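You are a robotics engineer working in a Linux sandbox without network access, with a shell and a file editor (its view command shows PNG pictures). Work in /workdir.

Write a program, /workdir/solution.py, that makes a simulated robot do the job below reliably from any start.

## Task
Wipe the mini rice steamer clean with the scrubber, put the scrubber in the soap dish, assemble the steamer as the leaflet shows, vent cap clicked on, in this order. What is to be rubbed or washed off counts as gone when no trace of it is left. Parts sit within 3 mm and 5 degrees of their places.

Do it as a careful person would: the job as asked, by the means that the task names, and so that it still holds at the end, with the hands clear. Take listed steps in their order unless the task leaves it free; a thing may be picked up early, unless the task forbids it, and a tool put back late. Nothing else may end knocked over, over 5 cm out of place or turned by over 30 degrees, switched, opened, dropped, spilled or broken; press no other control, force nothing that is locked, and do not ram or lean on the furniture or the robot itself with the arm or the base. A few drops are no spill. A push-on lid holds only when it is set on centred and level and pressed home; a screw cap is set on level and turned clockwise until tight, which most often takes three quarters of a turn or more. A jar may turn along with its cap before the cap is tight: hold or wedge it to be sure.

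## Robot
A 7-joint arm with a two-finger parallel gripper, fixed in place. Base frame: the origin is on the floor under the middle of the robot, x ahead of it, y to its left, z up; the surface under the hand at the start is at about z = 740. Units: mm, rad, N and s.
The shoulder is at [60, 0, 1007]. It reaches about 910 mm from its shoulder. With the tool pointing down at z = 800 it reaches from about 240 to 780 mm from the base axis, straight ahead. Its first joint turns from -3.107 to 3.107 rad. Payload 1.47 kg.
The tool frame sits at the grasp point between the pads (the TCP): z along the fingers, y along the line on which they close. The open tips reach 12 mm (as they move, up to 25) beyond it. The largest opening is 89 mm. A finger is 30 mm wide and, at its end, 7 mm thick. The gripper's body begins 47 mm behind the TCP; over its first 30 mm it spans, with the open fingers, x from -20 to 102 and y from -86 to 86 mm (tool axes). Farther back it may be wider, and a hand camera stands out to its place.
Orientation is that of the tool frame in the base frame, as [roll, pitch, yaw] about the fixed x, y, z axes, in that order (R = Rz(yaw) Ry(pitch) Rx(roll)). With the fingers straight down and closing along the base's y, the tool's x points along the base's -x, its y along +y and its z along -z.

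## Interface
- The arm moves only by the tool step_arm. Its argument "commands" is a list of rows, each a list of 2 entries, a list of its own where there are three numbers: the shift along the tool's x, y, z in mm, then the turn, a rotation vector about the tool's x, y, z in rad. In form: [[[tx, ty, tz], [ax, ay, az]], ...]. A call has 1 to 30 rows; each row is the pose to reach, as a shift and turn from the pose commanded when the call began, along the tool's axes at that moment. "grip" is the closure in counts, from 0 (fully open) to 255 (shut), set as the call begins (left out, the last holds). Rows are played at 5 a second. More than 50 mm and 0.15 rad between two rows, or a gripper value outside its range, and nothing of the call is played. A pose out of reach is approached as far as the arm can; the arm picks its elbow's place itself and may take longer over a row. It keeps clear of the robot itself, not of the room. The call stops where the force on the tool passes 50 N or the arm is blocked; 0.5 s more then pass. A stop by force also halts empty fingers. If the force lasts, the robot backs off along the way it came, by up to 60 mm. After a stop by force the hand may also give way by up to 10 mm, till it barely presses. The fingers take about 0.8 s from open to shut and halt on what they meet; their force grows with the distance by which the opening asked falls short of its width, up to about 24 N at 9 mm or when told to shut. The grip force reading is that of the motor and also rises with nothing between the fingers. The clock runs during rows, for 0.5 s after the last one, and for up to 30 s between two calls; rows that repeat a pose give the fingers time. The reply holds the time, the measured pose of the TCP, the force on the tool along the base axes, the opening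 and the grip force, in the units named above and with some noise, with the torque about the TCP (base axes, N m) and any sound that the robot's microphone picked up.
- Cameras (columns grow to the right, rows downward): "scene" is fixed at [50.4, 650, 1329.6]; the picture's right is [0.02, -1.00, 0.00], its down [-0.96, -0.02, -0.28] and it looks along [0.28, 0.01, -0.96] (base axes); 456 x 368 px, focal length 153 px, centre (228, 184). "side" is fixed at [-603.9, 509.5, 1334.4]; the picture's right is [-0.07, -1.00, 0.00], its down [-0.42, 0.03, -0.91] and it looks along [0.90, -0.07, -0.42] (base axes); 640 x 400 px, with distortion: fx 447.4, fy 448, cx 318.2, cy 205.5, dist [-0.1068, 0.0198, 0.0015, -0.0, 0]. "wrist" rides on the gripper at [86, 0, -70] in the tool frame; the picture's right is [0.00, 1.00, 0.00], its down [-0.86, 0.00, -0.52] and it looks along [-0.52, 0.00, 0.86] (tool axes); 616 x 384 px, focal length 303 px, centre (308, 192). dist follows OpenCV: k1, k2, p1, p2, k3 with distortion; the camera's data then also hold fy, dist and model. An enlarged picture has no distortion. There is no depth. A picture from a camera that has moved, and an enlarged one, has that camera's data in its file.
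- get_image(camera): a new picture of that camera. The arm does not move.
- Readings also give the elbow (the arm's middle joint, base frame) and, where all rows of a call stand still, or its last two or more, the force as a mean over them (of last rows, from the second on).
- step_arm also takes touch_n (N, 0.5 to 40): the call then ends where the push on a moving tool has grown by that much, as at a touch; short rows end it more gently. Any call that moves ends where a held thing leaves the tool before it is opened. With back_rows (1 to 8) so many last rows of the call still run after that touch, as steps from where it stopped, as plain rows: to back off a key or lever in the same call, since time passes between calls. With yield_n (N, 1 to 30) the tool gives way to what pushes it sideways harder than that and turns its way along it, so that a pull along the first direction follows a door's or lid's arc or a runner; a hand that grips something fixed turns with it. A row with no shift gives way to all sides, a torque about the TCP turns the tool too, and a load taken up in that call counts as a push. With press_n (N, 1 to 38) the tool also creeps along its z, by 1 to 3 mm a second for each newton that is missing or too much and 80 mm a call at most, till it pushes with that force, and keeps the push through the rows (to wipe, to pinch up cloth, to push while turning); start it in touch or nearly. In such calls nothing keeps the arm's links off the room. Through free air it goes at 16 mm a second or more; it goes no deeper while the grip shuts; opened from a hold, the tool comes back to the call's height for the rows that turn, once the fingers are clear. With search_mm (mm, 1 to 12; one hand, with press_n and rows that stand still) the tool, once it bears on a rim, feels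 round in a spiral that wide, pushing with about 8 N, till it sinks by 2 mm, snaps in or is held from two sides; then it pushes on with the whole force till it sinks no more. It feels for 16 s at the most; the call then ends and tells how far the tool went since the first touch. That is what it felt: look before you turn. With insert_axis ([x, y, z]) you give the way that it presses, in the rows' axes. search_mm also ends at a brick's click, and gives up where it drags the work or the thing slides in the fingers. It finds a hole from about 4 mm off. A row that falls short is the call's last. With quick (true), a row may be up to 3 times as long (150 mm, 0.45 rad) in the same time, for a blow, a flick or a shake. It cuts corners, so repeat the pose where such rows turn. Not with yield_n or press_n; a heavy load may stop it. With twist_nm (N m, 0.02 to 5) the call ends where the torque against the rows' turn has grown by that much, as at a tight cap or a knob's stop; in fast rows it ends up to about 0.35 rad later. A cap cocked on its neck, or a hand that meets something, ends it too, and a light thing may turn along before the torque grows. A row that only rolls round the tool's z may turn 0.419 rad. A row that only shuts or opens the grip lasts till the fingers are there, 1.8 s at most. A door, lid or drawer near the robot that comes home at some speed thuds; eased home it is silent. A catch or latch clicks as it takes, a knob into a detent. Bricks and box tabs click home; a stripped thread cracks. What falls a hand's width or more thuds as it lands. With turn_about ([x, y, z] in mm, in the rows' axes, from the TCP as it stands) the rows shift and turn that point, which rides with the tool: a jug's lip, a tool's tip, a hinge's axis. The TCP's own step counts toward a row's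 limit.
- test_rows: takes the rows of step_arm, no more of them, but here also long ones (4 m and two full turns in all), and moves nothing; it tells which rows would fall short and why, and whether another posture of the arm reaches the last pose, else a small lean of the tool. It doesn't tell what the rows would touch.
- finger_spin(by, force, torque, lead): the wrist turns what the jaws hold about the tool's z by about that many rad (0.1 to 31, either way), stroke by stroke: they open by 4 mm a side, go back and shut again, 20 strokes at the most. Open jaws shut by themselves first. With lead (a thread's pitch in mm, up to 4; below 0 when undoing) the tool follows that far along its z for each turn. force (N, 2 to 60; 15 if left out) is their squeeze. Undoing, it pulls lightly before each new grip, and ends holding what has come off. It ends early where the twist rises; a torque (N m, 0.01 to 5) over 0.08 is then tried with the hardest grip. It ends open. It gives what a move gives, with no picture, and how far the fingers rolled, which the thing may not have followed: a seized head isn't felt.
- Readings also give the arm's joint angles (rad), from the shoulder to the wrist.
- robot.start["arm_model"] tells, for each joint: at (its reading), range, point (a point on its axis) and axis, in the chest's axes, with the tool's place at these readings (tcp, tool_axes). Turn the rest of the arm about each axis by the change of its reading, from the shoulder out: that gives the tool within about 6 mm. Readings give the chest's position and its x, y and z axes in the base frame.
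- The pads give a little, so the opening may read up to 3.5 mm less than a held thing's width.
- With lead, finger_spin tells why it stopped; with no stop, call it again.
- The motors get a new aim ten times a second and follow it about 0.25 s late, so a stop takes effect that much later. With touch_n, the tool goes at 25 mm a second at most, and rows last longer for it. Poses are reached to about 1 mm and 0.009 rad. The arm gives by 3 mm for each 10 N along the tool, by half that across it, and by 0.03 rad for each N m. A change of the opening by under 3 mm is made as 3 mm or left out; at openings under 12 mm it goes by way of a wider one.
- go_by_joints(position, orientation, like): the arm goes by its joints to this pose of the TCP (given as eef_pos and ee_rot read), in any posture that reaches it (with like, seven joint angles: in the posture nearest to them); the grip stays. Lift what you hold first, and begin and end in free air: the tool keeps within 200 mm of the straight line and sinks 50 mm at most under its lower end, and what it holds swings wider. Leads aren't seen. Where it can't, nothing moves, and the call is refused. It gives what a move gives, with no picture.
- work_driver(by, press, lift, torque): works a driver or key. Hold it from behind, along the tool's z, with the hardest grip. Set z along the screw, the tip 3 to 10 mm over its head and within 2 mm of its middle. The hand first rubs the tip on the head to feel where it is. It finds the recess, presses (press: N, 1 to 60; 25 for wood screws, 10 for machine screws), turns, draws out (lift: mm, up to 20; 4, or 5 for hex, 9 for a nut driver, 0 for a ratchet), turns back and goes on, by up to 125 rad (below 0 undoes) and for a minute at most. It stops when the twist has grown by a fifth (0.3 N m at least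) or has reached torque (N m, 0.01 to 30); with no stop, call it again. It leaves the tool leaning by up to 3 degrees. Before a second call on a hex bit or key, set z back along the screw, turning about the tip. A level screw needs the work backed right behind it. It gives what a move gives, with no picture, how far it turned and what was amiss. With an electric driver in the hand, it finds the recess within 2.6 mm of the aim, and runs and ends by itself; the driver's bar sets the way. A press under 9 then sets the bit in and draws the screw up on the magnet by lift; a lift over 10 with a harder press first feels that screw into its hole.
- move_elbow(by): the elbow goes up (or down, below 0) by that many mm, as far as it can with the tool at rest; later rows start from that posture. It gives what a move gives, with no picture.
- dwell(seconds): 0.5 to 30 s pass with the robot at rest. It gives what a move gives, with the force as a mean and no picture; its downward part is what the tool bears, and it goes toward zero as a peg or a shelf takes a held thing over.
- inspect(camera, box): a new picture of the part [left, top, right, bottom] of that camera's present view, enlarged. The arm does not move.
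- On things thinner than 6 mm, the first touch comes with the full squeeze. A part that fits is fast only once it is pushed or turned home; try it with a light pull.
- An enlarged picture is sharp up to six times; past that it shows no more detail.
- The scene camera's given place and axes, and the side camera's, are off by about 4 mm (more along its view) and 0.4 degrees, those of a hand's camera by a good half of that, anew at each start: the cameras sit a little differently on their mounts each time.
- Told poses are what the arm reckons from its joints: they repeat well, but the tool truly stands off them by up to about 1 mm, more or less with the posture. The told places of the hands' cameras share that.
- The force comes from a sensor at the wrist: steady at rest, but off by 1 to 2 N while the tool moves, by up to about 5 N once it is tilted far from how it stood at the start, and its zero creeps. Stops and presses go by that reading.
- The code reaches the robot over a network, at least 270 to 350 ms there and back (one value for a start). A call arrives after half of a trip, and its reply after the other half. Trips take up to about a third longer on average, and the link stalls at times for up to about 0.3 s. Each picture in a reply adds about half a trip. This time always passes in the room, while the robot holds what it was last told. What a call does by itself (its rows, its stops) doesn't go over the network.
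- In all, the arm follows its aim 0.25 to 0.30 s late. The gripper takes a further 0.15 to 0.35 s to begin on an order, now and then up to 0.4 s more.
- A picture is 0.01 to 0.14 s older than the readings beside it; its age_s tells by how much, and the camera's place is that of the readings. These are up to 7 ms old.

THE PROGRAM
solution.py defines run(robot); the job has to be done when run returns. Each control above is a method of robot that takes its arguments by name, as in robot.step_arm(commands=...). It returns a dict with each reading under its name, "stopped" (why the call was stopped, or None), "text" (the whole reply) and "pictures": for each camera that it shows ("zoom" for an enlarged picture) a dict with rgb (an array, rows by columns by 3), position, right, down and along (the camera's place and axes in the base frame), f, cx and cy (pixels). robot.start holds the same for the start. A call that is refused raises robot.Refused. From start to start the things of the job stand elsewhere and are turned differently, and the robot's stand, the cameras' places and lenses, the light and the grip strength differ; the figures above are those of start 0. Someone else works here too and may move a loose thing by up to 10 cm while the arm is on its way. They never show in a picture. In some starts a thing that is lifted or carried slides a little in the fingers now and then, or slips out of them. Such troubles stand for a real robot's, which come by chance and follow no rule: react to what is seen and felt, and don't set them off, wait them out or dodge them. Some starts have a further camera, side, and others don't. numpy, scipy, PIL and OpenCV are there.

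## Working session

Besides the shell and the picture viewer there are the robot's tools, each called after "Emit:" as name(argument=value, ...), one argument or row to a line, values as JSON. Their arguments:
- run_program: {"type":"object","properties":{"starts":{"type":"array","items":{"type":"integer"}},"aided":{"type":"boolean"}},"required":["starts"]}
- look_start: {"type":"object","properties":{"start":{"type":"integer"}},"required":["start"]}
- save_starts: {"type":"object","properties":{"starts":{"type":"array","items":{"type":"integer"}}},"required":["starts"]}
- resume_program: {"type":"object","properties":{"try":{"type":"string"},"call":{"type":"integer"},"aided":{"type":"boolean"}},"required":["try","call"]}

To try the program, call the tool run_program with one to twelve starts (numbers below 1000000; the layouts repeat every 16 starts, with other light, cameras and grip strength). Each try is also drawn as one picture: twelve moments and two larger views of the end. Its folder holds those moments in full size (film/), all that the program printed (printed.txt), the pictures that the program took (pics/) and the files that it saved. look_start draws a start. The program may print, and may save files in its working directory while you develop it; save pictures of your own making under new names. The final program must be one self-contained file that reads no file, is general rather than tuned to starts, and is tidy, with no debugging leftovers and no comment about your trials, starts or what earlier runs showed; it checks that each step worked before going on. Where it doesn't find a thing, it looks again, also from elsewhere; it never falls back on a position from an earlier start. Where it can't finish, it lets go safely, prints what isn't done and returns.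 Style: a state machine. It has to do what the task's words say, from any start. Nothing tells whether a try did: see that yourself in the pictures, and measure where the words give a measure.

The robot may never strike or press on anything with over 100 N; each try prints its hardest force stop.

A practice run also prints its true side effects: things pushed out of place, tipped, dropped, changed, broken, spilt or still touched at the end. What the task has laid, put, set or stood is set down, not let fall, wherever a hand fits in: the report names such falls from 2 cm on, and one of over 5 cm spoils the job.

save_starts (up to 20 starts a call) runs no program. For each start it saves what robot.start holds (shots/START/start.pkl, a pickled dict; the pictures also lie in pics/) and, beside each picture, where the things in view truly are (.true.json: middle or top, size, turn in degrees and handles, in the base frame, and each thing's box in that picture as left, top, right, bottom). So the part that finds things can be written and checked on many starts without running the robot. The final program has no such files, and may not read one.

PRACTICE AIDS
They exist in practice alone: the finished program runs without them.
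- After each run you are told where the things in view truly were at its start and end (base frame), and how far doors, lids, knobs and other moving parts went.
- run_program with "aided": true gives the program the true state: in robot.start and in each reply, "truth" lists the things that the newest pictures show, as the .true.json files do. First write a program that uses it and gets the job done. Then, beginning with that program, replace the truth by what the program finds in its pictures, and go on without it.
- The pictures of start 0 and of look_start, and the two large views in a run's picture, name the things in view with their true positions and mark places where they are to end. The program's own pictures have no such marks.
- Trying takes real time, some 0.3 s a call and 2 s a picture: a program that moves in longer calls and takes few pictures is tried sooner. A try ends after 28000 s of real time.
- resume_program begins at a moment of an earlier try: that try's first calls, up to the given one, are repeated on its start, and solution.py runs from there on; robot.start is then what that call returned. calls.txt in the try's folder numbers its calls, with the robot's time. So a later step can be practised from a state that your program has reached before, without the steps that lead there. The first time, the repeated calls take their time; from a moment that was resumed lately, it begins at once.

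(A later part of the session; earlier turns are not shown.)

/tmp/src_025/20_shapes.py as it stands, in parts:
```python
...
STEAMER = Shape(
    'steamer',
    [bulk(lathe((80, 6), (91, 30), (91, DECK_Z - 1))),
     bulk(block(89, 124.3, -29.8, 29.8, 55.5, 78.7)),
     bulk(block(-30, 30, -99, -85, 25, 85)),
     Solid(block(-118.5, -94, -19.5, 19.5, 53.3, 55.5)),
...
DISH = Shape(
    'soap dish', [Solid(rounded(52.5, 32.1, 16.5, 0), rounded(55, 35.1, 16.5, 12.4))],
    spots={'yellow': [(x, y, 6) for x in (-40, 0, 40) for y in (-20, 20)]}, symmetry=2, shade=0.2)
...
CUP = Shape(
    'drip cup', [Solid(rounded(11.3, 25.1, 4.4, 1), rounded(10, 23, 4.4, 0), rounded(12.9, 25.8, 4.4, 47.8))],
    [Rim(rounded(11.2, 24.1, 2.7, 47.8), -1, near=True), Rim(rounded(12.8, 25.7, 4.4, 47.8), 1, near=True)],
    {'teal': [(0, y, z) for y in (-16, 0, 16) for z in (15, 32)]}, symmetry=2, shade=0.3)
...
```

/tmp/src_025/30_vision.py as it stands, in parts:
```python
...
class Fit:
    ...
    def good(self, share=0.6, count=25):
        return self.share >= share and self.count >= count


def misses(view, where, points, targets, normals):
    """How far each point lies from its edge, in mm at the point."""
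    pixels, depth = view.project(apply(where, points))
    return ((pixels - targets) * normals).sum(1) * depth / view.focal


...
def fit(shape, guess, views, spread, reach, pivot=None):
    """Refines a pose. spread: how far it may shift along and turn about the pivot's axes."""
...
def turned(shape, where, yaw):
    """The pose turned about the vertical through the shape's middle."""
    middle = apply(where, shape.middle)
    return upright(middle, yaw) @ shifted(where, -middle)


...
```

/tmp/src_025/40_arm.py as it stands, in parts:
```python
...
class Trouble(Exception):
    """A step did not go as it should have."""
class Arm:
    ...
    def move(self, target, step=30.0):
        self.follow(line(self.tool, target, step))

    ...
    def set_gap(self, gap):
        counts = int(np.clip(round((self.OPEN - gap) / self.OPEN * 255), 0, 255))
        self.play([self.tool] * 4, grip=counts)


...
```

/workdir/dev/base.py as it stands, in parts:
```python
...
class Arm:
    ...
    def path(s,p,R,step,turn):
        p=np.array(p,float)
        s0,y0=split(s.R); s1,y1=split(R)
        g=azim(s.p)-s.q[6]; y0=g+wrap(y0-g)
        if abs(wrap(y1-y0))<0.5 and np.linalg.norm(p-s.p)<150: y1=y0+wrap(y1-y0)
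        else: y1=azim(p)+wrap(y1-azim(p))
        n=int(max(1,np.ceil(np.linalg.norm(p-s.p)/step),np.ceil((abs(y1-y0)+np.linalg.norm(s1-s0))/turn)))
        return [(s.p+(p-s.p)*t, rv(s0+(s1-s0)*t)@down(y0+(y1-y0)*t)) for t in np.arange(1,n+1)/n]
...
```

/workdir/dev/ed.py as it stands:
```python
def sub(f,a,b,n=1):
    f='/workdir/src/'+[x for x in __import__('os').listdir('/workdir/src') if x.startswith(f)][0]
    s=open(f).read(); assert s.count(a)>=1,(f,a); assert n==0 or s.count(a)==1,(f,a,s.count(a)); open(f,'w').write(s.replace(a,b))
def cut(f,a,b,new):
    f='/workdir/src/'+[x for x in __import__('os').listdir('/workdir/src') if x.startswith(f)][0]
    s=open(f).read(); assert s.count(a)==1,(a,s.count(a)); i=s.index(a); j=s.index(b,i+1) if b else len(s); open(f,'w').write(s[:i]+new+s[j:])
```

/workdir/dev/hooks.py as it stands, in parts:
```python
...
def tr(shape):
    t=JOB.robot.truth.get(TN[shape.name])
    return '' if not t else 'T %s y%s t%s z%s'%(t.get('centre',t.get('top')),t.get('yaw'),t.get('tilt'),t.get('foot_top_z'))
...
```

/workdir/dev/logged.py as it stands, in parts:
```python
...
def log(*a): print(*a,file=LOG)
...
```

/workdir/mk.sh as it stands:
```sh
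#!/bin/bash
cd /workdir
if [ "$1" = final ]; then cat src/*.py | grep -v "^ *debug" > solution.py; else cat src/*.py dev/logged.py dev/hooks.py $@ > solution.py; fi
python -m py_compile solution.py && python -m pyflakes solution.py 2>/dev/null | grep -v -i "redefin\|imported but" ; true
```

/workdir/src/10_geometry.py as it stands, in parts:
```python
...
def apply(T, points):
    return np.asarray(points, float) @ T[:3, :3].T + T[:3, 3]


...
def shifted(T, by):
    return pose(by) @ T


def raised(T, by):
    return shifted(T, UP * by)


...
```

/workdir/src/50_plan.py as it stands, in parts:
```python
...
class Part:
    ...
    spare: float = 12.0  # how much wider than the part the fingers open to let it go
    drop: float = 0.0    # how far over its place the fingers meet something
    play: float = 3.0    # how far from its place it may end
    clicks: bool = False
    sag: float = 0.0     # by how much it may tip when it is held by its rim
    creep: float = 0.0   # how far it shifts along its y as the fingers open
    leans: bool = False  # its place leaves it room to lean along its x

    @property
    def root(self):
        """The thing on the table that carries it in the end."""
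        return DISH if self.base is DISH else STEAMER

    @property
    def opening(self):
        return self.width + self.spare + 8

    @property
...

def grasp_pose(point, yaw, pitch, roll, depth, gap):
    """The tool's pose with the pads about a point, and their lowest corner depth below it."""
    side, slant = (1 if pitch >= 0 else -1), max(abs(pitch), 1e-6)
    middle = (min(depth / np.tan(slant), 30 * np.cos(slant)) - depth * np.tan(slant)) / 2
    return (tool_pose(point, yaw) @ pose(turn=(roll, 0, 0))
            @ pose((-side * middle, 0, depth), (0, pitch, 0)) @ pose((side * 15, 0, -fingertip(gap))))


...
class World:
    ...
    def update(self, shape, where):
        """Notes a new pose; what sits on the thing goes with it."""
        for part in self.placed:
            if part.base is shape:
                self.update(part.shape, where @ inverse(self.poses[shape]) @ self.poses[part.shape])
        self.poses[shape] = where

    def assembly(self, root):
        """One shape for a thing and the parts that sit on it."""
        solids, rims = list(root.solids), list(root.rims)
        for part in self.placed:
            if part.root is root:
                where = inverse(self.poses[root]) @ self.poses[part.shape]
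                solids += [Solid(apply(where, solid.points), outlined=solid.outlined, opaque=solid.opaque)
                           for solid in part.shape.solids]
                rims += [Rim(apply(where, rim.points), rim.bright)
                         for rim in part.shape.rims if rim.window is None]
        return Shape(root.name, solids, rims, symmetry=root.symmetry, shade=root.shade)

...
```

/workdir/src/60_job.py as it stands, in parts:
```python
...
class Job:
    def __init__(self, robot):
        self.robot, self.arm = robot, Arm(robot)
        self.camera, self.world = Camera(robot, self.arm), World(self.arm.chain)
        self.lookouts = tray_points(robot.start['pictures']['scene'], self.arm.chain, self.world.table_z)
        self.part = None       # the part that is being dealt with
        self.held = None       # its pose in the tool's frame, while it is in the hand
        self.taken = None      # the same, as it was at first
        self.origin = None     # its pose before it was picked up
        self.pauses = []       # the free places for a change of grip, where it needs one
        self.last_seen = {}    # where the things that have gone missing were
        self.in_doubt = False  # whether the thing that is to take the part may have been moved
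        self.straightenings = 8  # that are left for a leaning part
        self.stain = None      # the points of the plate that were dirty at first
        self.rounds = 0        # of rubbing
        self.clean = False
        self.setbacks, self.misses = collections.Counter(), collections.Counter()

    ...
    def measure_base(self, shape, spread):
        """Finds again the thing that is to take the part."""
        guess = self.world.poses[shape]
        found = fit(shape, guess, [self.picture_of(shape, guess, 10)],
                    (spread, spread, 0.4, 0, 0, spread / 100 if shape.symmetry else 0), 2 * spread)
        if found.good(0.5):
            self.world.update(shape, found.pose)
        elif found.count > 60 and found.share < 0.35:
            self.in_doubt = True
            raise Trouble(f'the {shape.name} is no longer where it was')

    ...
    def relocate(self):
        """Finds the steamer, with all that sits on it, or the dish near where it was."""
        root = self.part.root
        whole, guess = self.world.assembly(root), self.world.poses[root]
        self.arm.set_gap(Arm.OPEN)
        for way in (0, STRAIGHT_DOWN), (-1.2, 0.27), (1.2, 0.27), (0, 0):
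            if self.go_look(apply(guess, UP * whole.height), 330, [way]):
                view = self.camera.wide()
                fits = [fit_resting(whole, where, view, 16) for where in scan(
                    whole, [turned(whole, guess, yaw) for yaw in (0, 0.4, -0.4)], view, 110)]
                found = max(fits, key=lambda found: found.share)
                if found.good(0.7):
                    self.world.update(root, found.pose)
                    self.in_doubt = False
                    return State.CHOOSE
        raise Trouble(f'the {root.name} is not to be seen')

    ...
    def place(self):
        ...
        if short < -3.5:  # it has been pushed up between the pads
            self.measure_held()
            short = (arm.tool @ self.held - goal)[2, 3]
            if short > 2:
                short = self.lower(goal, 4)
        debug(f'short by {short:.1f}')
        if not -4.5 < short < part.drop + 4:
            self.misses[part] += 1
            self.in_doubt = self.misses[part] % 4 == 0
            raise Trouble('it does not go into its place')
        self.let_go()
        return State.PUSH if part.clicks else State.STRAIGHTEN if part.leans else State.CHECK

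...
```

```bash
cd /workdir && grep -l "== relocate" runs/*/log.txt; echo ---; grep -l "== give_up" runs/*/log.txt; echo ---; grep -h "^== " runs/025_start45/log.txt | tr '\n' ';'; grep -h "no longer where" runs/*/printed.txt | sed 's/:.*//' | sort | uniq -c
```

```text
runs/018_start0/log.txt
---
runs/011_start1/log.txt
runs/012_start0/log.txt
runs/013_start0/log.txt
runs/014_start1/log.txt
runs/014_start10/log.txt
runs/014_start2/log.txt
runs/014_start3/log.txt
runs/016_start10/log.txt
runs/016_start7/log.txt
runs/018_start0/log.txt
runs/018_start11/log.txt
runs/018_start14/log.txt
runs/022_start35/log.txt
runs/022_start36/log.txt
runs/022_start37/log.txt
runs/023_start36/log.txt
runs/024_start36/log.txt
runs/024_start37/log.txt
runs/024_start38/log.txt
runs/024_start40/log.txt
---
== survey  call 0;== choose  call 36;== pick scrubber call 36;== wipe scrubber call 50;== wipe scrubber call 65;== wipe scrubber call 81;== place scrubber call 86;== check scrubber call 99;== choose scrubber call 102;== pick pot call 102;== place pot call 118;== check pot call 132;== choose pot call 135;== pick basket call 135;== place basket call 150;== check basket call 161;== choose basket call 164;== pick sealing ring call 164;== place sealing ring call 179;== check sealing ring call 190;== choose sealing ring call 193;== pick lid call 193;== place lid call 207;== check lid call 220;== choose lid call 223;== pick valve call 223;== place valve call 239;== check valve call 252;== choose valve call 255;== pick vent cap call 255;== place vent cap call 269;== push vent cap call 280;== choose vent cap call 288;== pick drip cup call 288;== place drip cup call 303;== check drip cup call 314;== choose drip cup call 317;== pick paddle holder call 317;== place paddle holder call 333;== check paddle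 holder call 344;== choose paddle holder call 347;== pick paddle call 347;== set_down paddle call 363;== choose paddle call 371;== pick paddle call 371;== place paddle call 388;== straighten paddle call 402;== check paddle call 411;== choose paddle call 414;      4 pick (basket)
      1 pick (drip cup)
      1 pick (paddle holder)
      1 pick (paddle)
      3 pick (pot)
      3 pick (sealing ring)
      1 pick (valve)
      1 pick (vent cap)
```

```bash
cd /workdir && cat > dev/x.py <<'EOF'
RESUME='/workdir/runs/025_start45/st/36.pkl'
MOVE={'scrubber':[(DISH,(45,-30,0),.3),(STEAMER,(30,25,0),.1)],'basket':[(STEAMER,(-45,20,0),.1)],'valve':[(STEAMER,(-30,-25,0),-.1)],'drip cup':[(STEAMER,(20,-28,0),.05)]}
def PATCH(J):
    J.setbacks=J.failures; J.pauses=[]; J.straightenings=8
_pick=Job.pick
def _p(self):
    r=_pick(self)
    for s,d,y in MOVE.pop(self.part.shape.name,[]):
        self.world.update(s,shifted(turned(s,self.world.poses[s],y),d)); log('BELIEF MOVED',s.name)
    return r
Job.pick=_p
STOP_AFTER=lambda J,n: n=='check' and J.part.shape is CUP
EOF
./mk.sh dev/x.py
```

```text
(no output)
```

Emit:
resume_program(
  try="025_start45",
  call=36,
  aided=true,
)

```text
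start 45: the program ran to its end; ended at 579 s after 262 calls; force stops 0; side effects: none; picture: runs/027_start45/film.png
truly, at the start (base frame, mm): scrubber middle [382.0, 535.0, 809.0], turned 135.0 degrees; mini rice steamer middle [463.0, 339.0, 812.0], turned -55.0 degrees; wand dish top [316.0, 214.0, 744.0], turned 156.0 degrees; mini steamer pot middle [184.0, 403.0, 787.0], turned 135.0 degrees; steam basket middle [635.0, -48.0, 761.0], turned 137.0 degrees; sealing ring middle [688.0, 149.0, 752.0], turned 137.0 degrees; mini steamer lid middle [236.0, 591.0, 776.0], turned 73.0 degrees; steam valve middle [108.0, 525.0, 754.0], turned 135.0 degrees; drip cup middle [435.0, 108.0, 764.0], turned -100.0 degrees; paddle holder middle [55.0, 467.0, 771.0], turned 30.0 degrees; mini rice paddle middle [791.0, 54.0, 750.0], turned 86.0 degrees; vent cap middle [516.0, 12.0, 757.0], turned -50.0 degrees; dish tray middle [212.0, 509.0, 746.0], turned -45.0 degrees; soap dish middle [316.0, 214.0, 747.0], turned 156.0 degrees
truly, at the end (base frame, mm): scrubber middle [381.0, 536.0, 809.0], turned 136.0 degrees; mini rice steamer middle [463.0, 339.0, 812.0], turned -55.0 degrees; wand dish top [316.0, 214.0, 744.0], turned 156.0 degrees; mini steamer pot middle [184.0, 403.0, 787.0], turned 135.0 degrees; steam basket middle [635.0, -48.0, 761.0], turned 137.0 degrees; sealing ring middle [688.0, 149.0, 752.0], turned 137.0 degrees; mini steamer lid middle [236.0, 591.0, 776.0], turned 73.0 degrees; steam valve middle [108.0, 525.0, 754.0], turned 135.0 degrees; drip cup middle [435.0, 108.0, 764.0], turned -100.0 degrees; paddle holder middle [55.0, 467.0, 771.0], turned 30.0 degrees; mini rice paddle middle [791.0, 54.0, 750.0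], turned 86.0 degrees; vent cap middle [516.0, 12.0, 757.0], turned -50.0 degrees; dish tray middle [212.0, 509.0, 746.0], turned -45.0 degrees; leaflet middle [740.0, 596.0, 873.0], turned -54.0 degrees; soap dish middle [316.0, 214.0, 747.0], turned 156.0 degrees
wipe (scrubber): the steamer is no longer where it was
wipe (scrubber): the steamer is no longer where it was
wipe (scrubber): the steamer is no longer where it was
wipe (scrubber): the steamer is no longer where it was
wipe (scrubber): the steamer is no longer where it was
wipe (scrubber): the steamer is no longer where it was
wipe (scrubber): the steamer is no longer where it was
wipe (scrubber): the steamer is no longer where it was
wipe (scrubber): the steamer is no longer where it was
Not done: wiping the steamer, placing the scrubber, placing the pot, placing the basket, placing the sealing ring, placing the lid, placing the valve, placing the vent cap, placing the drip cup, placing the paddle holder, placing the paddle
```

```bash
cd /workdir && cat > /tmp/e.py <<'EOF'
import sys; sys.path.insert(0,'dev')
from ed import *
sub('60',"self.in_doubt = False  # whether the thing that is to take the part may have been moved","self.in_doubt = None   # the steamer or the dish, where it may have been moved")
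sub('60',"            self.in_doubt = True\n","            self.in_doubt = root_of(shape)\n")
sub('60',"        root = self.part.root\n","        root = self.in_doubt\n")
sub('60',"self.in_doubt = False\n","self.in_doubt = None\n")
sub('60',"self.in_doubt = self.misses[part] % 4 == 0","self.in_doubt = None if self.misses[part] % 4 else root_of(part.base)")
cut('50','''    @property
    def root(self):''','''    @property
    def opening''','')
sub('50','if part.root is root:','if root_of(part.base) is root:')
sub('50','''def grasp_pose(''','''def root_of(base):
    """The thing on the table that a part's base is, or sits on."""
    return DISH if base is DISH else STEAMER


def grasp_pose(''')
EOF
python /tmp/e.py; sed -i 's/J.straightenings=8/J.straightenings=8; J.in_doubt=None/' dev/x.py; ./mk.sh dev/x.py; grep -n "in_doubt\|\.root" src/*.py
```

```text
src/60_job.py:83:        self.in_doubt = None   # the steamer or the dish, where it may have been moved
src/60_job.py:225:            self.in_doubt = root_of(shape)
src/60_job.py:251:        if self.pauses or self.in_doubt:
src/60_job.py:279:        return State.RELOCATE if self.in_doubt else State.PICK
src/60_job.py:293:        root = self.in_doubt
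src/60_job.py:304:                    self.in_doubt = None
src/60_job.py:446:            self.in_doubt = None if self.misses[part] % 4 else root_of(part.base)
```

Emit:
resume_program(
  try="025_start45",
  call=36,
  aided=true,
)

```text
start 45: the program ran to its end; ended at 1013 s after 539 calls; force stops 0; side effects: none; picture: runs/028_start45/film.png
truly, at the start (base frame, mm): scrubber middle [382.0, 535.0, 809.0], turned 135.0 degrees; mini rice steamer middle [463.0, 339.0, 812.0], turned -55.0 degrees; wand dish top [316.0, 214.0, 744.0], turned 156.0 degrees; mini steamer pot middle [184.0, 403.0, 787.0], turned 135.0 degrees; steam basket middle [635.0, -48.0, 761.0], turned 137.0 degrees; sealing ring middle [688.0, 149.0, 752.0], turned 137.0 degrees; mini steamer lid middle [236.0, 591.0, 776.0], turned 73.0 degrees; steam valve middle [108.0, 525.0, 754.0], turned 135.0 degrees; drip cup middle [435.0, 108.0, 764.0], turned -100.0 degrees; paddle holder middle [55.0, 467.0, 771.0], turned 30.0 degrees; mini rice paddle middle [791.0, 54.0, 750.0], turned 86.0 degrees; vent cap middle [516.0, 12.0, 757.0], turned -50.0 degrees; dish tray middle [212.0, 509.0, 746.0], turned -45.0 degrees; soap dish middle [316.0, 214.0, 747.0], turned 156.0 degrees
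truly, at the end (base frame, mm): scrubber middle [316.0, 214.0, 809.0], turned -9.0 degrees; mini rice steamer middle [463.0, 340.0, 812.0], turned -55.0 degrees; wand dish top [316.0, 214.0, 744.0], turned 156.0 degrees; mini steamer pot middle [461.0, 342.0, 829.0], turned 50.0 degrees; steam basket middle [460.0, 344.0, 858.0], turned 171.0 degrees; sealing ring middle [461.0, 341.0, 870.0], turned 173.0 degrees; mini steamer lid middle [466.0, 345.0, 903.0], turned -55.0 degrees; steam valve middle [494.0, 365.0, 911.0], turned 81.0 degrees; drip cup middle [523.0, 252.0, 824.0], turned 125.0 degrees; paddle holder middle [55.0, 467.0, 771.0], turned 30.0 degrees; mini rice paddle middle [791.0, 54.0, 750.0], turned 86.0 degrees; vent cap middle [495.0, 366.0, 916.0], turned 0.0 degrees; soap dish middle [316.0, 214.0, 747.0], turned 156.0 degrees; dish tray middle [661.0, 61.0, 746.0], turned -43.0 degrees; leaflet middle [740.0, 596.0, 873.0], turned -54.0 degrees; dish tray middle [212.0, 509.0, 746.0], turned -45.0 degrees
wipe (scrubber): the steamer is no longer where it was
place (scrubber): the soap dish is no longer where it was
place (basket): it does not go into its place
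place (basket): it does not go into its place
place (basket): it does not go into its place
place (basket): it does not go into its place
place (valve): the lid is no longer where it was
place (drip cup): it does not go into its place
place (drip cup): it does not go into its place
place (drip cup): it does not go into its place
place (drip cup): it does not go into its place
place (drip cup): it does not go into its place
```

```bash
cd /workdir && grep "^==\|^FIT.*\(base\|check\)\|^##\|BELIEF" runs/028_start45/log.txt | cut -c1-170 | sed -n '/pick basket/,$p' | grep -v "== choose\|== recover" | head -120
```

```text
== pick basket call 193
BELIEF MOVED steamer
== place basket call 208
FIT 043_measure_base_pot 0.14 n22 [414.4 362.3 830. ] y-78.9 t0.0 d [-0.6 -0.4  0. ] [0. 0. 0.] T [461.0, 342.0, 829.0] y50.0 t0 z[786.0, 873.0]
FIT 046_measure_base_pot 0.30 n20 [414.6 362.3 830. ] y-78.9 t0.0 d [-0.3 -0.4  0. ] [0. 0. 0.] T [461.0, 342.0, 829.0] y50.0 t0 z[786.0, 873.0]
## basket short by 32.4
== place basket call 221
FIT 047_measure_base_pot 0.17 n24 [414.5 362.9 830. ] y-78.9 t0.0 d [-0.4  0.2  0. ] [0. 0. 0.] T [461.0, 342.0, 829.0] y50.0 t0 z[786.0, 873.0]
FIT 050_measure_base_pot 0.12 n24 [415.2 362.9 830. ] y-78.9 t0.0 d [ 0.3  0.2 -0. ] [0. 0. 0.] T [461.0, 342.0, 829.0] y50.0 t0 z[786.0, 873.0]
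## basket short by 32.3
== place basket call 231
FIT 051_measure_base_pot 0.17 n24 [415.9 362.7 830. ] y-78.9 t0.0 d [ 0.9  0.  -0. ] [0. 0. 0.] T [461.0, 342.0, 829.0] y50.0 t0 z[786.0, 873.0]
FIT 054_measure_base_pot 0.24 n21 [415.  362.5 830. ] y-78.9 t0.0 d [ 0.  -0.1 -0. ] [0. 0. 0.] T [461.0, 342.0, 829.0] y50.0 t0 z[786.0, 873.0]
## basket short by 32.2
== place basket call 243
FIT 055_measure_base_pot 0.12 n25 [415.6 361.4 830. ] y-78.9 t0.0 d [ 0.6 -1.3  0. ] [0. 0. 0.] T [461.0, 342.0, 829.0] y50.0 t0 z[786.0, 873.0]
FIT 058_measure_base_pot 0.25 n20 [414.8 362.6 830. ] y-78.9 t0.0 d [-0.2 -0.1  0. ] [0. 0. 0.] T [461.0, 342.0, 829.0] y50.0 t0 z[786.0, 873.0]
## basket short by 32.4
== set_down basket call 257
== relocate basket call 265
== pick basket call 270
== place basket call 284
FIT 064_measure_base_pot 1.00 n26 [459.9 342.6 830. ] y-84.8 t0.0 d [0.1 0.6 0.1] [0. 0. 0.] T [461.0, 342.0, 829.0] y50.0 t0 z[786.0, 873.0]
FIT 067_measure_base_pot 1.00 n21 [459.8 342.7 830.1] y-84.8 t0.0 d [-0.   0.   0.1] [0. 0. 0.] T [461.0, 342.0, 829.0] y50.0 t0 z[786.0, 873.0]
## basket short by 0.0
== check basket call 297
FIT 068_check_basket 0.99 n161 [459.2 343.3 858.7] y35.2 t0.2 d [-0.6  0.7  0.2] [-0.1  0.1 -0. ] T [460.0, 343.0, 858.0] y171.0 t0 z[841.0, 876.0]
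## basket away 0.9,0.2 [-0.7 -0.6 54.7] [ 0.   0.1 -0. ] 0.99
== pick sealing ring call 300
== place sealing ring call 315
FIT 073_measure_base_steamer 0.95 n82 [459.6 341.6 810.1] y-54.8 t0.0 d [-0.   0.3  0.2] [ 0.  0. -0.] T [463.0, 339.0, 812.0] y-55.0 t0 z[740.0, 884.0]
FIT 076_measure_base_steamer 0.88 n59 [459.6 341.9 809.9] y-54.8 t0.0 d [ 0.   0.3 -0.2] [0. 0. 0.] T [463.0, 339.0, 812.0] y-55.0 t0 z[740.0, 884.0]
## sealing ring short by 4.6
== check sealing ring call 326
FIT 077_check_ring 0.97 n126 [460.  341.1 870.5] y35.2 t0.0 d [ 0.4 -0.8  0.6] [-0. -0. -0.] T [461.0, 341.0, 870.0] y173.0 t0 z[862.0, 878.0]
## sealing ring away 0.9,0.6 [  0.9  -0.2 121.6] [-0. -0. -0.] 0.97
== pick lid call 329
== place lid call 343
FIT 082_measure_base_steamer 0.00 n0 [459.6 341.9 809.9] y-54.8 t0.0 d [0. 0. 0.] [0. 0. 0.] T [463.0, 340.0, 812.0] y-55.0 t0 z[740.0, 884.0]
FIT 085_measure_base_steamer 0.00 n0 [459.6 341.9 809.9] y-54.8 t0.0 d [0. 0. 0.] [0. 0. 0.] T [463.0, 340.0, 812.0] y-55.0 t0 z[740.0, 884.0]
## lid short by 0.7
== check lid call 354
FIT 086_check_lid 0.94 n151 [459.2 341.8 903.1] y-54.8 t0.5 d [-0.5 -0.1  0.2] [-0.5  0.2 -0.1] T [466.0, 345.0, 903.0] y-55.0 t0 z[871.0, 934.0]
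## lid away 0.5,0.2 [ -0.1  -0.6 130.7] [-0.4 -0.3 -0.1] 0.94
== pick valve call 357
BELIEF MOVED steamer
== place valve call 373
FIT 091_measure_base_lid 0.04 n114 [430.2 316.3 902.9] y-60.3 t0.0 d [ 1.1 -0.6 -0.2] [0.  0.  0.2] T [466.0, 345.0, 903.0] y-55.0 t0 z[871.0, 934.0]
== set_down valve call 377
== relocate valve call 385
== pick valve call 390
== place valve call 404
FIT 097_measure_base_lid 0.93 n107 [459.3 341.8 902.8] y-54.9 t0.0 d [-0.3  0.2  0.5] [ 0.   0.  -0.4] T [466.0, 345.0, 903.0] y-55.0 t0 z[871.0, 934.0]
FIT 100_measure_base_lid 0.90 n93 [459.2 341.8 903.2] y-54.9 t0.0 d [-0.1  0.   0.4] [0. 0. 0.] T [466.0, 345.0, 903.0] y-55.0 t0 z[871.0, 934.0]
## valve short by 3.6
== check valve call 419
FIT 101_check_valve 1.00 n82 [493.2 365.1 912. ] y-54.9 t0.2 d [-0.2 -0.8  0.3] [-0.2  0.1  0. ] T [494.0, 365.0, 911.0] y81.0 t0 z[901.0, 922.0]
## valve away 0.8,0.3 [ 0.5 41.2 30. ] [-0.2 -0.1  0. ] 1.0
== pick vent cap call 422
== place vent cap call 436
FIT 106_measure_base_lid 0.96 n91 [459.4 341.9 903.2] y-54.9 t0.0 d [ 0.2  0.1 -0. ] [ 0.  0. -0.] T [466.0, 345.0, 903.0] y-55.0 t0 z[871.0, 934.0]
FIT 109_measure_base_lid 0.82 n96 [459.3 341.8 902.9] y-54.9 t0.0 d [-0.1 -0.1 -0.3] [0. 0. 0.] T [466.0, 345.0, 903.0] y-55.0 t0 z[871.0, 934.0]
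## vent cap short by 1.4
== push vent cap call 447
== pick drip cup call 454
BELIEF MOVED steamer
== place drip cup call 471
FIT 114_measure_base_steamer 0.00 n26 [480.  313.6 809.1] y-51.6 t0.0 d [0. 0. 0.] [0. 0. 0.] T [463.0, 340.0, 812.0] y-55.0 t0 z[740.0, 884.0]
FIT 117_measure_base_steamer 0.00 n22 [480.  313.6 809.1] y-51.6 t0.0 d [0. 0. 0.] [0. 0. 0.] T [463.0, 340.0, 812.0] y-55.0 t0 z[740.0, 884.0]
## drip cup short by -6.6
== place drip cup call 483
FIT 119_measure_base_steamer 0.00 n24 [480.  313.6 809.1] y-51.6 t0.0 d [0. 0. 0.] [0. 0. 0.] T [463.0, 340.0, 812.0] y-55.0 t0 z[740.0, 884.0]
FIT 122_measure_base_steamer 0.00 n22 [480.  313.6 809.1] y-51.6 t0.0 d [0. 0. 0.] [0. 0. 0.] T [463.0, 340.0, 812.0] y-55.0 t0 z[740.0, 884.0]
## drip cup short by -7.2
== place drip cup call 494
FIT 124_measure_base_steamer 0.00 n24 [480.  313.6 809.1] y-51.6 t0.0 d [0. 0. 0.] [0. 0. 0.] T [463.0, 340.0, 812.0] y-55.0 t0 z[740.0, 884.0]
FIT 127_measure_base_steamer 0.00 n22 [480.  313.6 809.1] y-51.6 t0.0 d [0. 0. 0.] [0. 0. 0.] T [463.0, 340.0, 812.0] y-55.0 t0 z[740.0, 884.0]
## drip cup short by -7.1
== place drip cup call 507
FIT 129_measure_base_steamer 0.00 n24 [480.  313.6 809.1] y-51.6 t0.0 d [0. 0. 0.] [0. 0. 0.] T [463.0, 340.0, 812.0] y-55.0 t0 z[740.0, 884.0]
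FIT 132_measure_base_steamer 0.00 n22 [480.  313.6 809.1] y-51.6 t0.0 d [0. 0. 0.] [0. 0. 0.] T [463.0, 340.0, 812.0] y-55.0 t0 z[740.0, 884.0]
## drip cup short by -5.9
== set_down drip cup call 520
== relocate drip cup call 528
== pick drip cup call 533
== place drip cup call 547
FIT 139_measure_base_steamer 0.88 n24 [458.6 342.5 807.9] y-54.7 t0.0 d [-1.3  1.1  0. ] [ 0.   0.  -0.3] T [463.0, 340.0, 812.0] y-55.0 t0 z[740.0, 884.0]
FIT 142_measure_base_steamer 0.86 n22 [459.2 342.6 808.1] y-54.4 t0.0 d [-0.7  1.3  0.3] [0. 0. 0.] T [463.0, 340.0, 812.0] y-55.0 t0 z[740.0, 884.0]
## drip cup short by 22.6
== place drip cup call 560
FIT 143_measure_base_steamer 0.83 n24 [458.3 342.1 807.9] y-54.6 t0.0 d [-1.6  0.8  0. ] [ 0.   0.  -0.2] T [463.0, 340.0, 812.0] y-55.0 t0 z[740.0, 884.0]
FIT 146_measure_base_steamer 0.86 n22 [459.1 342.6 808.1] y-54.4 t0.0 d [-0.8  1.3  0.3] [ 0.  0. -0.] T [463.0, 340.0, 812.0] y-55.0 t0 z[740.0, 884.0]
## drip cup short by 2.3
== check drip cup call 572
FIT 147_check_cup 0.99 n166 [522.3 252.5 823.9] y-54.5 t0.7 d [-0.5 -1.1  2. ] [-0.7 -0.4 -0.2] T [523.0, 252.0, 824.0] y125.0 t0 z[800.0, 848.0]
## drip cup away 1.2,2.0 [108.8  -1.1  61.2] [-0.1 -0.7 -0.2] 0.99
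```

```bash
cd /workdir && cat > /tmp/e.py <<'EOF'
import sys; sys.path.insert(0,'dev')
from ed import *
sub('60',"elif found.count > 60 and found.share < 0.35:","elif found.count > 15 and found.share < 0.35:")
sub('60','''                if found.good(0.7):
                    self.world.update(root, found.pose)
''','''                on_table = raised(found.pose, (guess - found.pose)[2, 3])
                found = fit(whole, on_table, [view], (2, 2, 0, 0, 0, 0.02), 2)
                if found.good(0.7):
                    self.world.update(root, found.pose)
''')
EOF
python /tmp/e.py; cat > dev/x.py <<'EOF'
RESUME='/workdir/runs/025_start45/st/288.pkl'
MOVE={'drip cup':[(STEAMER,(20,-28,0),.05)],'paddle holder':[(STEAMER,(-20,28,0),-.05)],'paddle':[(STEAMER,(-20,28,0),-.05)]}
def PATCH(J):
    J.setbacks=J.failures; J.pauses=[]; J.straightenings=8; J.in_doubt=None
_pick=Job.pick
def _p(self):
    r=_pick(self)
    for s,d,y in MOVE.pop(self.part.shape.name,[]):
        self.world.update(s,shifted(turned(s,self.world.poses[s],y),d)); log('BELIEF MOVED',s.name)
    return r
Job.pick=_p
EOF
./mk.sh dev/x.py; grep -h "measure_base" runs/02[015]*/log.txt | awk '{n=substr($4,2)+0; if(n>15 && $3<0.6) print}' | cut -c1-120
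```

```text
(no output)
```

Emit:
resume_program(
  try="025_start45",
  call=288,
  aided=true,
)

```text
start 45: the program ran to its end; ended at 1043 s after 228 calls; force stops 0; side effects: none; picture: runs/029_start45/film.png
truly, at the start (base frame, mm): scrubber middle [382.0, 535.0, 809.0], turned 135.0 degrees; mini rice steamer middle [463.0, 339.0, 812.0], turned -55.0 degrees; wand dish top [316.0, 214.0, 744.0], turned 156.0 degrees; mini steamer pot middle [184.0, 403.0, 787.0], turned 135.0 degrees; steam basket middle [635.0, -48.0, 761.0], turned 137.0 degrees; sealing ring middle [688.0, 149.0, 752.0], turned 137.0 degrees; mini steamer lid middle [236.0, 591.0, 776.0], turned 73.0 degrees; steam valve middle [108.0, 525.0, 754.0], turned 135.0 degrees; drip cup middle [435.0, 108.0, 764.0], turned -100.0 degrees; paddle holder middle [55.0, 467.0, 771.0], turned 30.0 degrees; mini rice paddle middle [791.0, 54.0, 750.0], turned 86.0 degrees; vent cap middle [516.0, 12.0, 757.0], turned -50.0 degrees; dish tray middle [212.0, 509.0, 746.0], turned -45.0 degrees; soap dish middle [316.0, 214.0, 747.0], turned 156.0 degrees
truly, at the end (base frame, mm): scrubber middle [317.0, 214.0, 809.0], turned -9.0 degrees; mini rice steamer middle [463.0, 340.0, 812.0], turned -55.0 degrees; wand dish top [316.0, 214.0, 744.0], turned 156.0 degrees; mini steamer pot middle [461.0, 342.0, 829.0], turned 51.0 degrees; steam basket middle [461.0, 342.0, 858.0], turned 172.0 degrees; sealing ring middle [460.0, 342.0, 870.0], turned 173.0 degrees; mini steamer lid middle [466.0, 345.0, 903.0], turned -55.0 degrees; steam valve middle [495.0, 366.0, 911.0], turned 79.0 degrees; drip cup middle [522.0, 253.0, 824.0], turned 125.0 degrees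; paddle holder middle [399.0, 429.0, 823.0], turned -54.0 degrees; mini rice paddle middle [396.0, 432.0, 880.0], turned -54.0 degrees; vent cap middle [495.0, 365.0, 916.0], turned 0.0 degrees; dish tray middle [212.0, 509.0, 746.0], turned -45.0 degrees; soap dish middle [316.0, 214.0, 747.0], turned 156.0 degrees; leaflet middle [740.0, 596.0, 873.0], turned -54.0 degrees
place (drip cup): the steamer is no longer where it was
place (paddle holder): the steamer is no longer where it was
place (paddle): the paddle holder is no longer where it was
The steamer is clean and assembled.
```

```bash
cd /workdir && cat > dev/x.py <<'EOF'
RESUME='/workdir/runs/025_start45/st/36.pkl'
def PATCH(J):
    J.setbacks=J.failures; J.pauses=[]; J.straightenings=8; J.in_doubt=None
LOSE={'basket','valve','vent cap','lid'}; CNT=collections.Counter()
_lower=Job.lower
def _l(self,goal,force):
    if sys._getframe(1).f_code.co_name=='place' and self.part.shape.name in LOSE:
        LOSE.remove(self.part.shape.name); a=self.arm; a.move(raised(a.tool,-8),4); a.set_gap(a.gap+6); a.move(raised(a.tool,30)); a.set_gap(0); log('LOST'); raise Trouble('lost')
    return _lower(self,goal,force)
Job.lower=_l
_bf=best_fit
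def best_fit(shape,starts,view,spread,pivot=None):
    f=_bf(shape,starts,view,spread,pivot)
    if sys._getframe(1).f_code.co_name=='check':
        CNT[shape]+=1; log('## share',shape.name,CNT[shape],round(f.share,2),f.count,apply(f.pose,shape.middle).round(1),tr(shape))
        if CNT[shape]<=3: f.share=0
    return f
EOF
./mk.sh dev/x.py
```

```text
(no output)
```

Emit:
resume_program(
  try="025_start45",
  call=36,
  aided=true,
)

```text
start 45: the program ran to its end; ended at 1053 s after 525 calls; force stops 0; side effects: none; picture: runs/030_start45/film.png
truly, at the start (base frame, mm): scrubber middle [382.0, 535.0, 809.0], turned 135.0 degrees; mini rice steamer middle [463.0, 339.0, 812.0], turned -55.0 degrees; wand dish top [316.0, 214.0, 744.0], turned 156.0 degrees; mini steamer pot middle [184.0, 403.0, 787.0], turned 135.0 degrees; steam basket middle [635.0, -48.0, 761.0], turned 137.0 degrees; sealing ring middle [688.0, 149.0, 752.0], turned 137.0 degrees; mini steamer lid middle [236.0, 591.0, 776.0], turned 73.0 degrees; steam valve middle [108.0, 525.0, 754.0], turned 135.0 degrees; drip cup middle [435.0, 108.0, 764.0], turned -100.0 degrees; paddle holder middle [55.0, 467.0, 771.0], turned 30.0 degrees; mini rice paddle middle [791.0, 54.0, 750.0], turned 86.0 degrees; vent cap middle [516.0, 12.0, 757.0], turned -50.0 degrees; dish tray middle [212.0, 509.0, 746.0], turned -45.0 degrees; soap dish middle [316.0, 214.0, 747.0], turned 156.0 degrees
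truly, at the end (base frame, mm): scrubber middle [316.0, 216.0, 809.0], turned -9.0 degrees; mini rice steamer middle [463.0, 340.0, 812.0], turned -55.0 degrees; wand dish top [316.0, 214.0, 744.0], turned 156.0 degrees; mini steamer pot middle [460.0, 342.0, 829.0], turned 50.0 degrees; steam basket middle [460.0, 343.0, 858.0], turned 171.0 degrees; sealing ring middle [461.0, 342.0, 870.0], turned 173.0 degrees; mini steamer lid middle [466.0, 345.0, 903.0], turned -55.0 degrees; steam valve middle [494.0, 365.0, 911.0], turned 80.0 degrees; drip cup middle [522.0, 254.0, 824.0], turned 125.0 degrees; paddle holder middle [399.0, 429.0, 823.0], turned -54.0 degrees; mini rice paddle middle [396.0, 432.0, 880.0], turned -54.0 degrees; vent cap middle [495.0, 365.0, 915.0], turned 17.0 degrees; dish tray middle [212.0, 509.0, 746.0], turned -45.0 degrees; soap dish middle [316.0, 214.0, 747.0], turned 156.0 degrees; leaflet middle [740.0, 596.0, 873.0], turned -54.0 degrees
place (basket): lost
place (lid): lost
place (valve): lost
place (vent cap): lost
The steamer is clean and assembled.
```

```bash
cd /workdir && grep "^## share\|LOST\|^== \(recover\|push\|search\)" runs/030_start45/log.txt | cut -c1-120
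```

```text
## share scrubber 1 0.99 90 [315.4 215.1 810.3] T [316.0, 216.0, 809.0] y-9.0 t0 z[744.0, 874.0]
## share scrubber 2 0.99 77 [315.7 215.7 810.7] T [316.0, 216.0, 809.0] y-9.0 t0 z[744.0, 874.0]
## share scrubber 3 0.99 77 [315.1 216.  810.9] T [316.0, 216.0, 809.0] y-9.0 t0 z[744.0, 874.0]
## share scrubber 4 1.0 78 [315.5 214.8 810.9] T [316.0, 216.0, 809.0] y-9.0 t0 z[744.0, 874.0]
## share pot 1 0.98 189 [458.7 343.1 829.6] T [460.0, 342.0, 829.0] y50.0 t0 z[786.0, 873.0]
## share pot 2 0.98 156 [459.5 342.3 830. ] T [460.0, 342.0, 829.0] y50.0 t0 z[786.0, 873.0]
## share pot 3 1.0 157 [459.1 342.8 830.1] T [460.0, 342.0, 829.0] y50.0 t0 z[786.0, 873.0]
## share pot 4 0.95 156 [459.1 342.2 830.5] T [460.0, 342.0, 829.0] y50.0 t0 z[786.0, 873.0]
LOST
== recover basket call 189
## share basket 1 0.99 187 [459.2 341.9 858.9] T [460.0, 342.0, 858.0] y171.0 t0 z[841.0, 876.0]
## share basket 2 1.0 176 [459.3 342.  859.1] T [460.0, 342.0, 858.0] y171.0 t0 z[841.0, 876.0]
## share basket 3 1.0 176 [459.5 342.1 858.9] T [460.0, 342.0, 858.0] y171.0 t0 z[841.0, 876.0]
## share basket 4 1.0 175 [458.9 341.9 859. ] T [460.0, 342.0, 858.0] y171.0 t0 z[841.0, 876.0]
## share sealing ring 1 0.97 124 [459.8 342.2 870.6] T [461.0, 342.0, 870.0] y173.0 t0 z[862.0, 878.0]
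## share sealing ring 2 0.93 122 [460.4 342.4 870. ] T [461.0, 342.0, 870.0] y173.0 t0 z[862.0, 878.0]
## share sealing ring 3 0.97 117 [459.9 342.7 870.3] T [461.0, 342.0, 870.0] y173.0 t0 z[862.0, 878.0]
## share sealing ring 4 0.93 121 [460.2 342.  870.1] T [461.0, 342.0, 870.0] y173.0 t0 z[862.0, 878.0]
LOST
== recover lid call 274
## share lid 1 0.96 160 [459.5 341.2 903.3] T [466.0, 345.0, 903.0] y-55.0 t0 z[871.0, 934.0]
## share lid 2 0.87 129 [459.  341.1 903.3] T [466.0, 345.0, 903.0] y-55.0 t0 z[871.0, 934.0]
## share lid 3 0.94 143 [459.6 341.2 903.3] T [466.0, 345.0, 903.0] y-55.0 t0 z[871.0, 934.0]
## share lid 4 0.94 140 [459.3 340.8 903.2] T [466.0, 345.0, 903.0] y-55.0 t0 z[871.0, 934.0]
LOST
== recover valve call 315
## share valve 1 1.0 80 [493.6 365.2 911.8] T [494.0, 365.0, 911.0] y80.0 t0 z[901.0, 922.0]
## share valve 2 1.0 77 [493.4 364.7 911.2] T [494.0, 365.0, 911.0] y80.0 t0 z[901.0, 922.0]
## share valve 3 1.0 79 [493.9 364.9 911.6] T [494.0, 365.0, 911.0] y80.0 t0 z[901.0, 922.0]
## share valve 4 1.0 81 [493.4 364.8 911.9] T [494.0, 365.0, 911.0] y80.0 t0 z[901.0, 922.0]
LOST
== recover vent cap call 356
== push vent cap call 383
## share drip cup 1 0.99 164 [521.7 254.  824.2] T [522.0, 254.0, 824.0] y125.0 t0 z[800.0, 848.0]
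## share drip cup 2 0.92 149 [522.2 254.9 825.6] T [522.0, 254.0, 824.0] y125.0 t0 z[800.0, 848.0]
## share drip cup 3 1.0 64 [521.7 254.9 824.5] T [522.0, 254.0, 824.0] y125.0 t0 z[800.0, 848.0]
## share drip cup 4 0.85 163 [521.3 254.  824.5] T [522.0, 254.0, 824.0] y125.0 t0 z[800.0, 848.0]
## share paddle holder 1 1.0 267 [398.1 428.8 823.5] T [399.0, 429.0, 823.0] y-54.0 t0 z[796.0, 851.0]
## share paddle holder 2 0.96 291 [398.  428.8 823.6] T [399.0, 429.0, 823.0] y-54.0 t0 z[796.0, 851.0]
## share paddle holder 3 1.0 282 [398.4 428.9 823.4] T [399.0, 429.0, 823.0] y-54.0 t0 z[796.0, 851.0]
## share paddle holder 4 1.0 203 [398.  428.6 823.1] T [399.0, 429.0, 823.0] y-54.0 t0 z[796.0, 851.0]
## share paddle 1 1.0 55 [393.2 434.5 880. ] T [394.0, 434.0, 880.0] y-54.0 t2 z[800.0, 960.0]
## share paddle 2 1.0 56 [393.4 434.3 880. ] T [394.0, 434.0, 880.0] y-54.0 t2 z[800.0, 960.0]
## share paddle 3 0.95 65 [393.6 434.7 880.6] T [394.0, 434.0, 880.0] y-54.0 t2 z[800.0, 960.0]
## share paddle 4 0.94 63 [393.7 434.  882.7] T [394.0, 434.0, 880.0] y-54.0 t2 z[800.0, 960.0]
## share paddle 5 1.0 64 [395.4 432.1 880.4] T [396.0, 432.0, 880.0] y-54.0 t0 z[800.0, 960.0]
```

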